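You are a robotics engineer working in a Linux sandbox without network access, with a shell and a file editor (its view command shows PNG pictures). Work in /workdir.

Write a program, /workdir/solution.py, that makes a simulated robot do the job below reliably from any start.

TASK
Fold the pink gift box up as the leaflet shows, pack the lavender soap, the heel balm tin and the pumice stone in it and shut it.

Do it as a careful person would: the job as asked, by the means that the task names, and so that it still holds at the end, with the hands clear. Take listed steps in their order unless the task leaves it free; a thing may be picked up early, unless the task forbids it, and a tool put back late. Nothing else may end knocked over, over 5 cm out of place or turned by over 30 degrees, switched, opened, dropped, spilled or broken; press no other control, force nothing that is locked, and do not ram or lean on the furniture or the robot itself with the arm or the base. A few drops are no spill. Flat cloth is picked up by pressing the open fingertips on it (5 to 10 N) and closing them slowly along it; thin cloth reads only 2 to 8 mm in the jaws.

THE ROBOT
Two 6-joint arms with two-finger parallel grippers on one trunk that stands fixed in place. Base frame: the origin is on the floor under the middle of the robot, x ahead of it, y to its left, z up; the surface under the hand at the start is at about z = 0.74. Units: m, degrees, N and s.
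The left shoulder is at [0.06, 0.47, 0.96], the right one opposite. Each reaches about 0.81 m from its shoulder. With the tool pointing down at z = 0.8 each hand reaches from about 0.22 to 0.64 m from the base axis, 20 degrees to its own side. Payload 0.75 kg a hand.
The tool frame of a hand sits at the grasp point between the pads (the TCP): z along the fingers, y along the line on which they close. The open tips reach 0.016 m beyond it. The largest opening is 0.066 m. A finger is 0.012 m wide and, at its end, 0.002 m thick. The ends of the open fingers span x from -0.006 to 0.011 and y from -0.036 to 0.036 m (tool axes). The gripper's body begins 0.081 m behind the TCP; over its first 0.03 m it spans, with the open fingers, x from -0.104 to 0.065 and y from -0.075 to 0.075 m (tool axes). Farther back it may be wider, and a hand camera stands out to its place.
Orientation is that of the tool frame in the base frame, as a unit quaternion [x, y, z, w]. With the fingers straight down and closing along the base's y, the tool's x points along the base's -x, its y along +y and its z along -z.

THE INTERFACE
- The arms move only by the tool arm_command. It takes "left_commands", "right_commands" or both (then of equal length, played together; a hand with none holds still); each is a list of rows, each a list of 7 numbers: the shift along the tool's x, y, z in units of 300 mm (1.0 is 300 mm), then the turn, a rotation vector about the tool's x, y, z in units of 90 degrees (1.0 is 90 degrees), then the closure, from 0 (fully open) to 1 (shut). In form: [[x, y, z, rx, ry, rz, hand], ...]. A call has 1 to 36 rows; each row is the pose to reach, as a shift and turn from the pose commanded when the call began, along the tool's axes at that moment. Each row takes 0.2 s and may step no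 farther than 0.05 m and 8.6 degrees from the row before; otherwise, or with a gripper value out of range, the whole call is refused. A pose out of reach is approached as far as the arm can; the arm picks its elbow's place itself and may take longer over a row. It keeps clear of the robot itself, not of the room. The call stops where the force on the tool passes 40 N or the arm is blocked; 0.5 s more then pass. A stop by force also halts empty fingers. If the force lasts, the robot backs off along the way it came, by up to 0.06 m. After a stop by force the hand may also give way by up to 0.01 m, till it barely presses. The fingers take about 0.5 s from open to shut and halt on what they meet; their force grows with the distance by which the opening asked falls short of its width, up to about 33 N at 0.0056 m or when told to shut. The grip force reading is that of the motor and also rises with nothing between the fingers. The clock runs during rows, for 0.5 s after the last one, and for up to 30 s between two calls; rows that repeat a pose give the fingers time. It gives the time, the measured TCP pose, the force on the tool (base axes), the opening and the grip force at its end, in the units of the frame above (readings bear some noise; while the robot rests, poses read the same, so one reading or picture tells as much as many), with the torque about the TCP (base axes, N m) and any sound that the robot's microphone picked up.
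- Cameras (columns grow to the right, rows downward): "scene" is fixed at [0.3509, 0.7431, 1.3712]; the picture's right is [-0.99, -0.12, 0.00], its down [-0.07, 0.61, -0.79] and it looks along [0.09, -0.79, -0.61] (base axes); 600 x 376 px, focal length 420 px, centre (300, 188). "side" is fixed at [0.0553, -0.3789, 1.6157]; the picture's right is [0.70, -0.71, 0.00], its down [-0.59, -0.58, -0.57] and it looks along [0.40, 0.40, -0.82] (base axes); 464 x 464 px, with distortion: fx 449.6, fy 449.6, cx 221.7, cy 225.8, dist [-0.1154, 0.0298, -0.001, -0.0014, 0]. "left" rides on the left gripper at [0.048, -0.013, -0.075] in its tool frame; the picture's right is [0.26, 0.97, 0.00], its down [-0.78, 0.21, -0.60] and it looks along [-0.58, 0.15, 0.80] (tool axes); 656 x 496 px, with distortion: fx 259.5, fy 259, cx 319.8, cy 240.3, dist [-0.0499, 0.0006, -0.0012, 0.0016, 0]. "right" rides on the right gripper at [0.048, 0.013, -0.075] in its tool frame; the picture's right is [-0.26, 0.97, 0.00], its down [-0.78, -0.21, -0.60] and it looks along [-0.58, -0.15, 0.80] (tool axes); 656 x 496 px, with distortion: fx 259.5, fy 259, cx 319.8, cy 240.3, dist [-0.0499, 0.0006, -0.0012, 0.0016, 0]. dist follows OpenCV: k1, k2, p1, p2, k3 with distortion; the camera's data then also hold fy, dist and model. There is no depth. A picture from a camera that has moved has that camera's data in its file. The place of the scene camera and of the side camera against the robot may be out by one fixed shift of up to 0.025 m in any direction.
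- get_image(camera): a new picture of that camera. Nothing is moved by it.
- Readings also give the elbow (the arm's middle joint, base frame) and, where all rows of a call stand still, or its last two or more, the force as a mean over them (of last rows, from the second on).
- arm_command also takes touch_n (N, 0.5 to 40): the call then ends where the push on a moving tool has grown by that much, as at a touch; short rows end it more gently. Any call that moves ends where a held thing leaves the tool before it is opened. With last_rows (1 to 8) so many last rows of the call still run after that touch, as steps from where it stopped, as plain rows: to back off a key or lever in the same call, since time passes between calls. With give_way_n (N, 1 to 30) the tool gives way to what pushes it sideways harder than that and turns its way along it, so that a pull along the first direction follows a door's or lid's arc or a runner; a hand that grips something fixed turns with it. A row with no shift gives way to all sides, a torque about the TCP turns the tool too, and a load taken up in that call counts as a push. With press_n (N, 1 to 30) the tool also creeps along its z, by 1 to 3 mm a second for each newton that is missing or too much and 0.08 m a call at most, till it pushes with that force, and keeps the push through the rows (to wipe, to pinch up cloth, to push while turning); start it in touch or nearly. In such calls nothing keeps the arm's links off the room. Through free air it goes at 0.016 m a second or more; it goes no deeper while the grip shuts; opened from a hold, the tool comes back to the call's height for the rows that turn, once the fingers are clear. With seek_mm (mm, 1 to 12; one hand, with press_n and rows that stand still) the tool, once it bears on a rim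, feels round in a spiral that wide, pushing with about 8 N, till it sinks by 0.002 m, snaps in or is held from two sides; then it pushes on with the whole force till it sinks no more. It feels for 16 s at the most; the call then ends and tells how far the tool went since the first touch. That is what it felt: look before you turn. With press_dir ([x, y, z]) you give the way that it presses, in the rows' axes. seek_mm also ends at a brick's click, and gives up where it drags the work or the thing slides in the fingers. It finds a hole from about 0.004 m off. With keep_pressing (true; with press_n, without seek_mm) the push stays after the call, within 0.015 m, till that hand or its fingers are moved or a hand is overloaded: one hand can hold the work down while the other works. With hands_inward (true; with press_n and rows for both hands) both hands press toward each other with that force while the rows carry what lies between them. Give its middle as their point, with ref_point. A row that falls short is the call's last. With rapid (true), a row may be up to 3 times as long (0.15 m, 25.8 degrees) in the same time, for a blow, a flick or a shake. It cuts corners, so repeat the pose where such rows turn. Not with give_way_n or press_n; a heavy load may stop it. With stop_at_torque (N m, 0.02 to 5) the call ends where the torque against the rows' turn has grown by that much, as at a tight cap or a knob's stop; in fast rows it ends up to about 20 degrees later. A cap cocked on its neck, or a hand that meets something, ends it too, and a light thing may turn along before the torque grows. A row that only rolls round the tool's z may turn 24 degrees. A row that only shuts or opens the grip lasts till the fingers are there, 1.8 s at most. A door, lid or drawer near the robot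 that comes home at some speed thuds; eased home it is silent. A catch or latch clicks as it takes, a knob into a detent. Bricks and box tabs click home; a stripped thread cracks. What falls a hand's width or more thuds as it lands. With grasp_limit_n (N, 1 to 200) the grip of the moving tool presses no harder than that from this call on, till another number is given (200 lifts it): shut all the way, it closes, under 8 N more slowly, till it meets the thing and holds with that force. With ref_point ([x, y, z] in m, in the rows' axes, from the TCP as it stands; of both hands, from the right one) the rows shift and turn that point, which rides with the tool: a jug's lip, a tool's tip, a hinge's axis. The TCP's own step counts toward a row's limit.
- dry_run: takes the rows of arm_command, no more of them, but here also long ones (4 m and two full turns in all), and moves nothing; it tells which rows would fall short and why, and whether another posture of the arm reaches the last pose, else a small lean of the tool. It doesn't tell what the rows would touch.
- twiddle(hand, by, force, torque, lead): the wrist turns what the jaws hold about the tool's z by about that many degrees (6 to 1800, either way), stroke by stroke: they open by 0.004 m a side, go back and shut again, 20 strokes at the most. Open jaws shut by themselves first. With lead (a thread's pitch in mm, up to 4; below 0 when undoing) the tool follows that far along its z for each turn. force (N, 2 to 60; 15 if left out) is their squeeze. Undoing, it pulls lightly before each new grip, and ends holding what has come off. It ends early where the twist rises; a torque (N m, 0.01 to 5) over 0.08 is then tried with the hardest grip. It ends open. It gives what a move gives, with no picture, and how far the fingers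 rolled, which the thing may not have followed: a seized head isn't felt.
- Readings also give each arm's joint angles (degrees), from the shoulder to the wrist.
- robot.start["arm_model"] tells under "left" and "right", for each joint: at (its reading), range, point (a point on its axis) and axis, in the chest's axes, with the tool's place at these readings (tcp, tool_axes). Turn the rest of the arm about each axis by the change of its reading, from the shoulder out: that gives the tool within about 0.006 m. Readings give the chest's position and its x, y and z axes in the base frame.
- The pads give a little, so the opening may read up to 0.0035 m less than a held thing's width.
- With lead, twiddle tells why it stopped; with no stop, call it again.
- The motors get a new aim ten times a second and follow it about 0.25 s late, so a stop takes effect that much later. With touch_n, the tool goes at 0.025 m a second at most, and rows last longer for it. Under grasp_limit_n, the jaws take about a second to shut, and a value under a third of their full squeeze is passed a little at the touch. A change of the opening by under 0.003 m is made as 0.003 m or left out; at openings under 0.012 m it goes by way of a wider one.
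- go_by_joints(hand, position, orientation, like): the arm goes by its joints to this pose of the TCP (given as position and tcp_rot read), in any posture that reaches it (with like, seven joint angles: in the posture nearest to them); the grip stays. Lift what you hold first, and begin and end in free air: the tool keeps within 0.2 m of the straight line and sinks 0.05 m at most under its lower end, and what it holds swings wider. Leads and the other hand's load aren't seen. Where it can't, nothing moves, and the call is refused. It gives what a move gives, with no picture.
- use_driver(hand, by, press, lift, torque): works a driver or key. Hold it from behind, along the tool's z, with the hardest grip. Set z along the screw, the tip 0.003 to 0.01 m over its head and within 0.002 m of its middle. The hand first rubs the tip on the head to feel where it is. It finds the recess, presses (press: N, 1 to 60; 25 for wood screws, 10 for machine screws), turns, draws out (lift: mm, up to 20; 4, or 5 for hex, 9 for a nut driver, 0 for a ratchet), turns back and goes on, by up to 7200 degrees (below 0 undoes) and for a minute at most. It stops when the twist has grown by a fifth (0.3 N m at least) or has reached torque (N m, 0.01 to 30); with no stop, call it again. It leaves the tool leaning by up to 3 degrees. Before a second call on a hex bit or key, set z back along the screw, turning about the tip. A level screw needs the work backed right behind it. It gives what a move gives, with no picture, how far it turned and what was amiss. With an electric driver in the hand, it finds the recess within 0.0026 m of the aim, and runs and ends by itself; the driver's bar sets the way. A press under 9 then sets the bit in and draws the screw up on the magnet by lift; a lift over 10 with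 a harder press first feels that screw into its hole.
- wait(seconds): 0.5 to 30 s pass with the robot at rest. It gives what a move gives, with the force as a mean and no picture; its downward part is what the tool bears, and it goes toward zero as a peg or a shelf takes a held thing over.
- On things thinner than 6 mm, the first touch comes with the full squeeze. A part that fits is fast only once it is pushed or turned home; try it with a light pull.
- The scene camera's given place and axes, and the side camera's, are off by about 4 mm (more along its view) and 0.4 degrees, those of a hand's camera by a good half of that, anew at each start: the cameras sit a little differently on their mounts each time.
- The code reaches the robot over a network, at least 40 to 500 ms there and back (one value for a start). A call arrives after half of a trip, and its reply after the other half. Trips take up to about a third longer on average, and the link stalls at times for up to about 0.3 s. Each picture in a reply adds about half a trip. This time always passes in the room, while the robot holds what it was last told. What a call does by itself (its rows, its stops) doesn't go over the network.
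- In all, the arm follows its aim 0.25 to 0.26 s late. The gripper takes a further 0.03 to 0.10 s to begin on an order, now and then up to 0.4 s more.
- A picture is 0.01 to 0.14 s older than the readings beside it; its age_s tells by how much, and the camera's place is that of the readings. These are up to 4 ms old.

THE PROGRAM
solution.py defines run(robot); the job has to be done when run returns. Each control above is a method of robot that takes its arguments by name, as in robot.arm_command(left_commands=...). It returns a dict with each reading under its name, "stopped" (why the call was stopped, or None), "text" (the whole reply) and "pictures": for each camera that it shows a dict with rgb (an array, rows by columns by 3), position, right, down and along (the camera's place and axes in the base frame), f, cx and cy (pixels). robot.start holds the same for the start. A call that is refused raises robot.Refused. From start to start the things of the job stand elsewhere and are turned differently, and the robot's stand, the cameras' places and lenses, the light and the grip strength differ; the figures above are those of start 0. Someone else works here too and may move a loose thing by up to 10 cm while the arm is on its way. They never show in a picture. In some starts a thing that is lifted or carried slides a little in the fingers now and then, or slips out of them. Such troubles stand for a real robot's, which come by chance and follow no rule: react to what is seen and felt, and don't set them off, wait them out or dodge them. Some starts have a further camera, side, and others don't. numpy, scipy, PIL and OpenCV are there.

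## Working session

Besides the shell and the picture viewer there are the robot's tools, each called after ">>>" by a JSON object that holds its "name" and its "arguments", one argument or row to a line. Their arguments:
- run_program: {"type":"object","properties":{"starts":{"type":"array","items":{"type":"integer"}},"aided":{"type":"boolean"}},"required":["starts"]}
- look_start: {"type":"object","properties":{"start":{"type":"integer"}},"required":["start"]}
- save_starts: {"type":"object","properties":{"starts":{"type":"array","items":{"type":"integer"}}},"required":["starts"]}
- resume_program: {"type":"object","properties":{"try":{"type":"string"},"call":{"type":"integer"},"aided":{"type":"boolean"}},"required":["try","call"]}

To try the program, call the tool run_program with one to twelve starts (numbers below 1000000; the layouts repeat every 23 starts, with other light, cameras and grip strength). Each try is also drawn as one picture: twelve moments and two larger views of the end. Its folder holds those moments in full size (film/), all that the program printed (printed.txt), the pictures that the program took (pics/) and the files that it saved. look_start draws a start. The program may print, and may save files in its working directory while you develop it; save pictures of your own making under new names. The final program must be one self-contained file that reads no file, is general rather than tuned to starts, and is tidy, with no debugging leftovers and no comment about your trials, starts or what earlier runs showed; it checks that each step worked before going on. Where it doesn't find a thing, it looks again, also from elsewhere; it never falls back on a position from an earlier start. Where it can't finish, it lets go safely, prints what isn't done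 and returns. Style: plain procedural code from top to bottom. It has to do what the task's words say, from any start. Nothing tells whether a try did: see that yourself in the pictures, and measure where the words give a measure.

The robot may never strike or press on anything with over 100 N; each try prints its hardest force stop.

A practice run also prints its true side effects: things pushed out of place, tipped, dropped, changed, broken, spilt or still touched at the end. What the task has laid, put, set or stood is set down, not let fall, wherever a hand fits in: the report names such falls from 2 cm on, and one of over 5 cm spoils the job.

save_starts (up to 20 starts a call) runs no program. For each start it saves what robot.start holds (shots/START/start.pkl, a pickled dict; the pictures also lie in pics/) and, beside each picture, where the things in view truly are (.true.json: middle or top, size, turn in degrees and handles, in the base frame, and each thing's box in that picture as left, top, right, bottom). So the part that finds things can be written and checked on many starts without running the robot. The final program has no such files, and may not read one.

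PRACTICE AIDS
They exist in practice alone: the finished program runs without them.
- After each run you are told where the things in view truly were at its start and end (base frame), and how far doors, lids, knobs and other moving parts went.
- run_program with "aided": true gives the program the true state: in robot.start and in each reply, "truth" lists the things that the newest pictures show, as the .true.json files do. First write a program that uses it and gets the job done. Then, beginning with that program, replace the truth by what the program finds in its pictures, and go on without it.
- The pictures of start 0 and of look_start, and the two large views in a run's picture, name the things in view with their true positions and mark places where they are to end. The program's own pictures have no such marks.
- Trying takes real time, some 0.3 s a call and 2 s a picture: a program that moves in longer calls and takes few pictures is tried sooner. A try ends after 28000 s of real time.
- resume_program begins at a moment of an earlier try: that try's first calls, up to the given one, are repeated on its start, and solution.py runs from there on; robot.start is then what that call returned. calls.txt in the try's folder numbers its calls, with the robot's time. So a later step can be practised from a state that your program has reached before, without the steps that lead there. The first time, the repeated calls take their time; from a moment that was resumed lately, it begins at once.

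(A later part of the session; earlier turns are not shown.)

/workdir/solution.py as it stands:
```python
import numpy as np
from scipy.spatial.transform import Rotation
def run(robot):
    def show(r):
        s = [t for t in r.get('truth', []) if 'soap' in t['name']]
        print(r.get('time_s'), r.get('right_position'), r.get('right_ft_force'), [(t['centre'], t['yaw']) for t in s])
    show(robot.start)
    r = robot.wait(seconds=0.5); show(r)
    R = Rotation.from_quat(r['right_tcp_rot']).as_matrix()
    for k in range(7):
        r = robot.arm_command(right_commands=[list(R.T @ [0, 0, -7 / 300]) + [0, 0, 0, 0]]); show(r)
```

```bash
cd /workdir && ./mk && md5sum main.py && cp main.py solution.py && wc -l p1_base.py p2_vision.py p3_ops.py && cat p1_base.py
```

```text
a54edf7b86802e6c64eb7a5f1be0859a  main.py
  453 p1_base.py
  378 p2_vision.py
  684 p3_ops.py
 1515 total
"""Folds the pink gift box as its leaflet shows, packs the three gifts in it and shuts it.

Lengths are in mm, forces in N and angles in degrees; only joint angles are in radians.
The box frame lies under the middle of the box's floor, with y toward the lid and z up.
"Near" is the side at -x, which faces the robot while the box is worked on.

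Card springs back, so each crease is first started by pinning its flap and tipping the
rest of the box, and then bent past its final angle with a fingertip.
"""
import cv2
import numpy as np
from scipy.optimize import least_squares
from scipy.spatial import ConvexHull
from scipy.spatial.transform import Rotation

X, Y, Z = np.eye(3)
ZERO = np.zeros(3)
TABLE = 740.0
HANDS = ('left', 'right')
OPEN = 66.0
TIP = np.array([5.5, 0.0, 16.0])    # middle of the fingertips in the tool frame
JOINTS = [0, 1, 3, 4, 5, 6]         # the joints that move
STIFFNESS = np.array([80, 190, 160, 25, 70, 10]) * 1000.0

link = {}     # the robot, its latest readings, what it has heard and what it has done
arms = {}     # for each hand: its model, calibration and present aim
box = {}      # pose (x, y, yaw) and hinge angles of the box, as last seen


class Trouble(Exception):
    """A step went wrong and may be tried again."""


class Stuck(Exception):
    """The job cannot be finished."""


# ---------------------------------------------------------------- geometry

def sin(degrees):
    return np.sin(np.radians(degrees))


def cos(degrees):
    return np.cos(np.radians(degrees))


def rotation(vector):
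    return cv2.Rodrigues(np.asarray(vector, float))[0]


def rotation_vector(R):
    return Rotation.from_matrix(R).as_rotvec()


def turn(axis, degrees):
    return rotation(axis * np.radians(degrees))


def heading(degrees):
    return np.array([cos(degrees), sin(degrees), 0.0])


def frame(z, y):
    """Tool orientation with the fingers along z that close along y."""
    z = z / np.linalg.norm(z)
    y = y - z * (y @ z)
    y = y / np.linalg.norm(y)
    return np.column_stack([np.cross(y, z), y, z])


def lean(tilt, toward, camera):
    """Tool pointing down, its wrist leaning toward one heading and its camera facing another."""
    return turn(heading(toward + 90), tilt) @ frame(-Z, heading(camera - 90))


def astride(u, tilt, sideways, sense):
    """Tool that closes along u, leaning outward along u by tilt and across it by sideways."""
    z = -sin(tilt) * u - cos(tilt) * Z
    y = sense * (cos(tilt) * u - sin(tilt) * Z)
    return frame(cos(sideways) * z - sin(sideways) * np.cross(Z, u), y)


def low_corner(R, y=0.0):
    """The lower corner of the fingertip at y, in the tool frame."""
    return np.array([5.5 - 4.5 * np.clip(R[2, 0] * 10, -1, 1), y, 16.0])


def raised(u, angle):
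    """Direction and inner normal of a panel that lay along u and is folded up by angle."""
    return cos(angle) * u + sin(angle) * Z, cos(angle) * Z - sin(angle) * u


# ---------------------------------------------------------------- the blank

def both_halves(half):
    return half + [(-x, y) for x, y in reversed(half)]


def cut_panels():
    """name: (parent, point on the hinge, outward direction, outline), all as in the flat blank."""
    panels = {
        'floor': (None, (0, 0), Y, both_halves([(91.5, -76.5), (91.5, 76.5)])),
        'front wall': ('floor', (0, -76.5), -Y, both_halves([(91.5, -124.7), (91.5, -76.5)])),
        'wall top': ('front wall', (0, -124.7), -Y, both_halves([(87, -131.4), (87, -124.7)])),
        'inner wall': ('wall top', (0, -131.4), -Y, both_halves(
            [(34, -177.5), (34, -180.5), (68, -180.5), (68, -177.5), (86.5, -177.5), (87, -131.4)])),
        'back wall': ('floor', (0, 76.5), Y, both_halves([(91.5, 76.5), (91.5, 124.5)])),
        'lid': ('back wall', (0, 124.5), Y, both_halves([(87, 124.5), (87, 267.4)])),
        'flap': ('lid', (0, 267.4), Y, both_halves([(81.3, 267.4), (71, 307.7)]))}
    for s, side in ((-1, 'near'), (1, 'far')):
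        for name, parent, (x, y), u, outline in (
                ('side', 'floor', (91.5, 0), s * X,
                 [(91.5, -73.3), (139.6, -73.3), (139.6, 73.3), (91.5, 73.3)]),
                ('front ear', side + ' side', (117, -73.3), -Y,
                 [(95, -132.3), (127, -132.3), (138, -111.3), (139.5, -73.3), (95, -73.3)]),
                ('back ear', side + ' side', (117, 73.3), Y,
                 [(95, 73.3), (139.5, 73.3), (138, 108.7), (127, 127.7), (95, 127.7)]),
                ('wing', 'lid', (87, 200), s * X,
                 [(87, 129), (100, 135.7), (115, 150.7), (127, 175.7), (127, 245.7), (87, 260.7)])):
            panels[f'{side} {name}'] = (parent, (s * x, y), u, [(s * a, b) for a, b in outline])
    return {name: (parent, np.array([*hinge, 1.5]), u, np.array([(*p, 1.5) for p in outline]))
            for name, (parent, hinge, u, outline) in panels.items()}


def sample_outlines():
    """Points along all outlines: their panel, place and direction, and which are clear of corners."""
    samples = []
    for k, (_, _, _, outline) in enumerate(PANELS.values()):
        for a, b in zip(outline, np.roll(outline, -1, axis=0)):
            length = np.linalg.norm(b - a)
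            for s in np.arange(0, 1 - 1e-9, 1 / np.ceil(length / 6)):
                samples.append((k, a + s * (b - a), (b - a) / length, s > 0))
    return [np.array(column) for column in zip(*samples)]


PANELS = cut_panels()
HINGES = list(PANELS)[1:]
SAMPLE_PANEL, SAMPLE_PLACE, SAMPLE_ALONG, SAMPLE_USABLE = sample_outlines()


def panel_poses(angles):
    """Where each panel is in the box frame, for these hinge angles."""
    poses = {'floor': (np.eye(3), ZERO)}
    for name in HINGES:
        parent, hinge, u, _ = PANELS[name]
        R, t = poses[parent]
        fold = turn(np.array([u[1], -u[0], 0.0]), angles.get(name, 0.0))
        poses[name] = (R @ fold, R @ (hinge - fold @ hinge) + t)
    return poses


def box_frame():
    x, y, yaw = box['pose']
    return turn(Z, yaw), np.array([x, y, TABLE])


def in_box(point):
    R, t = box_frame()
    return R.T @ (point - t)


def on_table(points, pose):
    """Where points (x, y) of a box with this pose lie in the base frame."""
    return np.asarray(points) @ turn(Z, pose[2])[:2, :2].T + pose[:2]


def from_edge(places):
    """How far places (x, y) lie inside the table's edge."""
    return -(places @ link['table'][:, :2].T + link['table'][:, 2]).max(-1)


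# ---------------------------------------------------------------- the arms

def call(name, **arguments):
    try:
        reply = getattr(link['robot'], name)(**arguments)
    except link['robot'].Refused as refusal:
        raise Trouble(f'the robot refused: {refusal}')
    if 'left_position' in reply:
        link['readings'] = reply
    link['clicks'] += sum(line.count('click') for line in reply['text'].split('\n') if 'heard' in line)
    return reply


def connect(robot):
    link.update(robot=robot, readings=robot.start, clicks=0, done=set(), scene=(np.eye(3), ZERO))
    chest = np.array(robot.start['chest position'])
    for hand in HANDS:
        model = robot.start['arm_model'][hand]
        axis = np.array(model['axis'])[JOINTS]
        arms[hand] = dict(
            at=np.radians(model['at'])[JOINTS], limits=np.radians(model['range'])[JOINTS],
            point=(np.array(model['point'])[JOINTS] + chest) * 1000,
            axis=axis / np.linalg.norm(axis, axis=1)[:, None],
            tcp=(np.array(model['tcp']) + chest) * 1000,
            tool=Rotation.from_matrix(np.array(model['tool_axes']).T).as_matrix(),
            offset=np.zeros(6), mount=np.zeros(6), grip=OPEN, push=ZERO, holding=False, unsure=True)
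        arms[hand]['aim'] = joints(hand)


def forward(hand, q):
    """Place, orientation and Jacobian of the tool at these joint angles."""
    arm, R, t, points, axes = arms[hand], np.eye(3), ZERO, [], []
    for point, axis, change in zip(arm['point'], arm['axis'], q - arm['at']):
        points.append(R @ point + t)
        axes.append(R @ axis)
        step = rotation(axis * change)
        R, t = R @ step, t + R @ (point - step @ point)
    p, axes = R @ arm['tcp'] + t, np.array(axes)
    return p, R @ arm['tool'], np.vstack([np.cross(axes, p - np.array(points)).T, axes.T])


def inverse(hand, p, R, q):
    """Joint angles near q for this pose, and whether they reach it."""
    for _ in range(60):
        p1, R1, J = forward(hand, q)
        error = np.r_[p - p1, 200 * rotation_vector(R @ R1.T)]
        if np.linalg.norm(error) < 0.02:
            break
        J[3:] *= 200
        step = np.linalg.solve(J.T @ J + 10 * np.eye(6), J.T @ error)
        q = np.clip(q + step * min(1, 0.3 / np.abs(step).max()), *arms[hand]['limits'].T)
    return q, np.linalg.norm(error) < 0.5


def softness(hand, q):
    """How far the joints sag under the arm's weight, and how far they trail when they move."""
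    _, R, J = forward(hand, q)
    lever = (J[2] + np.cross(J[3:].T, -130 * R[:, 2])[:, 2]) / 100
    return (np.radians([0, 0.24, 0.2, 0.6, 0.7, 0] * lever),
            np.radians([0.22, 0, 0.2, 0.14, 0.18, 0.3] + [0, 0.147, 0.085, 0, 0, 0] * np.abs(lever)))


def shoulder(hand):
    return arms[hand]['point'][1]


def posture(hand, p, R):
    """Joint angles for this pose with the wrist bent downward, or None."""
    dx, dy, _ = p - shoulder(hand)
    swivel = np.arctan2(dy, dx) * np.sign(arms[hand]['axis'][0][2])
    for roll in (0, -2, 2):
        q, reached = inverse(hand, p, R, np.array([swivel, 0.6, 1.3, 0, 1.0, roll]))
        if reached and q[4] > 0:
            return q
    return None


def read_pose(hand):
    readings = link['readings']
    return (np.array(readings[hand + '_position']) * 1000,
            Rotation.from_quat(readings[hand + '_tcp_rot']).as_matrix())


def joints(hand):
    """Joint angles as the motors read them."""
    coarse = np.radians(link['readings'][hand + '_joint angles'])[JOINTS]
    return inverse(hand, *read_pose(hand), coarse)[0]


def tool(hand):
    """Where the tool truly is."""
    return forward(hand, joints(hand) + arms[hand]['offset'])[:2]


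def aimed(hand):
    return forward(hand, arms[hand]['aim'])[:2]


def opening(hand):
    return link['readings'][hand + '_gripper_width'] * 1000


def fingertip(hand, tip=TIP):
    """Where this point of the tool is in the box frame."""
    p, R = tool(hand)
    return in_box(p + R @ tip)


def waypoint(p=None, R=None, by=ZERO, grip=None, push=None, step=25, rows=1):
    """A pose, opening and push (base frame) to go to; what is left out stays as it was."""
    return dict(p=p, R=R, by=by, grip=grip, push=push, step=step, rows=rows)


def at(point, R, tip=TIP, push=None, **more):
    """A waypoint that puts the tool's point tip at a point of the box frame."""
    Rb, tb = box_frame()
    return waypoint(Rb @ (point - R @ tip) + tb, Rb @ R, push=None if push is None else Rb @ push, **more)


def interpolate(hand, way):
    """One pose, opening and push for each row of a way."""
    p0, R0 = aimed(hand)
    grip0, push0, path = arms[hand]['grip'], arms[hand]['push'], []
    for w in way:
        p, R, grip, push = (old if w[key] is None else w[key]
                            for key, old in (('p', p0), ('R', R0), ('grip', grip0), ('push', push0)))
        p, twist = p + w['by'], rotation_vector(R0.T @ R)
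        count = int(np.ceil(max(w['rows'], np.linalg.norm(push - push0) / 7, np.linalg.norm(p - p0) / w['step'],
                                np.degrees(np.linalg.norm(twist)) / 7)))
        for s in np.arange(1, count + 1) / count:
            path.append((p0 + s * (p - p0), R0 @ rotation(s * twist),
                         grip0 + s * (grip - grip0), push0 + s * (push - push0)))
        p0, R0, grip0, push0 = p, R, grip, push
    return path


def compensate(hand, path):
    """The commands that take the soft joints along a path, against sag, friction and the push."""
    arm = arms[hand]
    q, lag, (p0, R0), plan = arm['aim'], arm['lag'], arm['command'], []
    for p, R, grip, push in path:
        q1, reached = inverse(hand, p, R, q)
        if not reached:
            raise Trouble(f'the {hand} hand cannot reach {np.round(p)}')
        sag, friction = softness(hand, q1)
        lag = lag + (friction * np.sign(q1 - q) - lag) * (1 - np.exp(-np.abs(q1 - q) / np.radians(0.4)))
        q = q1
        strain = forward(hand, q)[2][:3].T @ push / STIFFNESS
        p1, R1, _ = forward(hand, q - arm['offset'] + sag + lag + strain)
        twist = rotation_vector(R0.T @ R1)
        count = 1 + int(max(np.linalg.norm(p1 - p0) / 48, np.degrees(np.linalg.norm(twist)) / 8.3))
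        plan += [dict(aim=q, lag=lag, grip=grip, push=push, command=(p0 + s * (p1 - p0), R0 @ rotation(s * twist)))
                 for s in np.arange(1, count + 1) / count]
        p0, R0 = p1, R1
    return plan


def as_row(hand, planned):
    (p0, R0), (p, R) = arms[hand]['command'], planned['command']
    closure = np.clip(1 - planned['grip'] / OPEN, 0, 1)
    return np.r_[R0.T @ (p - p0) / 300, rotation_vector(R0.T @ R) / (np.pi / 2), closure].tolist()


def move(ways):
    """Plays ways for one or both hands. It goes on if card that is not held slides out of the fingers."""
    plans = {hand: compensate(hand, interpolate(hand, ways.get(hand, [waypoint()]))) for hand in HANDS}
    count = max(len(plans[hand]) for hand in ways)
    plans = {hand: (plan + plan[-1:] * count)[:count] for hand, plan in plans.items()}
    first, stops = 0, 0
    while first < count:
        parts = {hand: plans[hand][first:first + 36] for hand in (HANDS if stops else ways)}
        rows = {hand + '_commands': [as_row(hand, row) for row in part] for hand, part in parts.items()}
        stop = call('arm_command', **rows)['stopped']
        words = (stop or '').replace(':', ' ').split()
        done = min(int(words[words.index('row') + 1]) if 'row' in words else 36, count - first)
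        for hand, part in parts.items():
            arms[hand].update(part[done - 1])
            arms[hand]['holding'] &= arms[hand]['grip'] == 0
        first += done
        if not stop:
            continue
        for hand in HANDS:
            q = joints(hand)
            arms[hand].update(command=forward(hand, q + softness(hand, q)[0])[:2], unsure=True)
        first, stops = first - 1, stops + 1
        if 'left the tool' not in stop or stops > 3 or any(arms[hand]['holding'] for hand in ways):
            for hand in HANDS:
                relax(hand)
            raise Trouble(stop)


def go(hand, *way):
    move({hand: way})


def grasp(hand, what, width=2.5, leeway=1.8):
    go(hand, waypoint(grip=0, rows=5), waypoint(rows=2))
    if abs(opening(hand) - width) > leeway:
        raise Trouble(f'the fingers missed the {what}')
    arms[hand]['holding'] = True


def relax(hand):
    """Aims at where the hand is."""
    arms[hand].update(aim=joints(hand) + arms[hand]['offset'], lag=np.zeros(6), push=ZERO)


def settle(hand, within=2.0, times=2):
    """Nudges a free hand until it is where it is aimed."""
    arm = arms[hand]
    for _ in range(times):
        if np.linalg.norm(tool(hand)[0] - aimed(hand)[0]) < within:
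            break
        error, friction = arm['aim'] - joints(hand) - arm['offset'], softness(hand, arm['aim'])[1]
        unstuck = np.where(arm['lag'] * error > 0, arm['lag'], friction * np.tanh(error / np.radians(0.2)))
        arm['lag'] = np.clip(unstuck + 0.6 * error, -friction - 0.01, friction + 0.01)
        go(hand, waypoint())


def swing(**targets):
    """Takes hands through free air to waypoints, joint by joint, so that no wrist winds up."""
    ways = {}
    for hand, target in targets.items():
        q0, q1 = arms[hand]['aim'], posture(hand, target['p'], target['R'])
        if q1 is None:
            raise Trouble(f'the {hand} hand cannot reach {np.round(target["p"])}')
        poses = [forward(hand, q)[:2] for q in np.linspace(q0, q1, 9)]
        count = sum(max(np.linalg.norm(p1 - p0) / 30, np.degrees(np.linalg.norm(rotation_vector(R0.T @ R1))) / 6.2)
                    for (p0, R0), (p1, R1) in zip(poses, poses[1:]))
        ways[hand] = [waypoint(*forward(hand, q)[:2], grip=target['grip'], push=ZERO, step=40)
                      for q in np.linspace(q0, q1, int(count) + 2)[1:]] + [waypoint()]
    move(ways)


def jump(hand, target):
    """Goes to a waypoint with an absolute command, after which the commanded pose is known exactly."""
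    arm = arms[hand]
    q = posture(hand, target['p'], target['R']) - arm['offset']
    sag = softness(hand, q)[0]
    p, R, _ = forward(hand, q + sag)
    call('go_by_joints', hand=hand, position=(p / 1000).tolist(),
         orientation=Rotation.from_matrix(R).as_quat().tolist(), like=np.insert(np.degrees(q), 2, 0).tolist())
    relax(hand)
    arm.update(command=(p, R), lag=q - joints(hand), unsure=False)


def lookout(hand, shift=ZERO):
    """The pose, clear of the other hand's work, from which a hand watches the box."""
    s = 1 if hand == 'left' else -1
    return waypoint(np.array([385, 20 + s * 240, TABLE + 240]) + shift, lean(12, s * 90, 180), grip=OPEN)


def park(*hands):
    swing(**{hand: lookout(hand) for hand in hands})
    for hand in hands:
        if arms[hand]['unsure']:
            jump(hand, lookout(hand))


def lift(*hands, by=100):
    move({hand: [waypoint(push=ZERO), waypoint(by=by * Z, step=20)] for hand in hands})


def back_off():
    """Lets go of the card and draws both hands back and up."""
    ways = {}
    for hand in HANDS:
        relax(hand)
        p, R = aimed(hand)
        pinching = arms[hand]['grip'] < 1 < opening(hand)
        ways[hand] = [waypoint(grip=min(opening(hand) + 16, OPEN) if pinching else None, rows=4)]
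        if p[2] < TABLE + 170:
            back = -40 * R[:, 2]
            ways[hand] += [waypoint(by=back, step=8), waypoint(by=max(TABLE + 150 - (p + back)[2], 0) * Z, step=15)]
    for hand in sorted(HANDS, key=lambda h: -aimed(h)[0][2]):
        try:
            go(hand, *ways[hand])
        except Trouble as trouble:
            print(f'Backing off: {trouble}')
```

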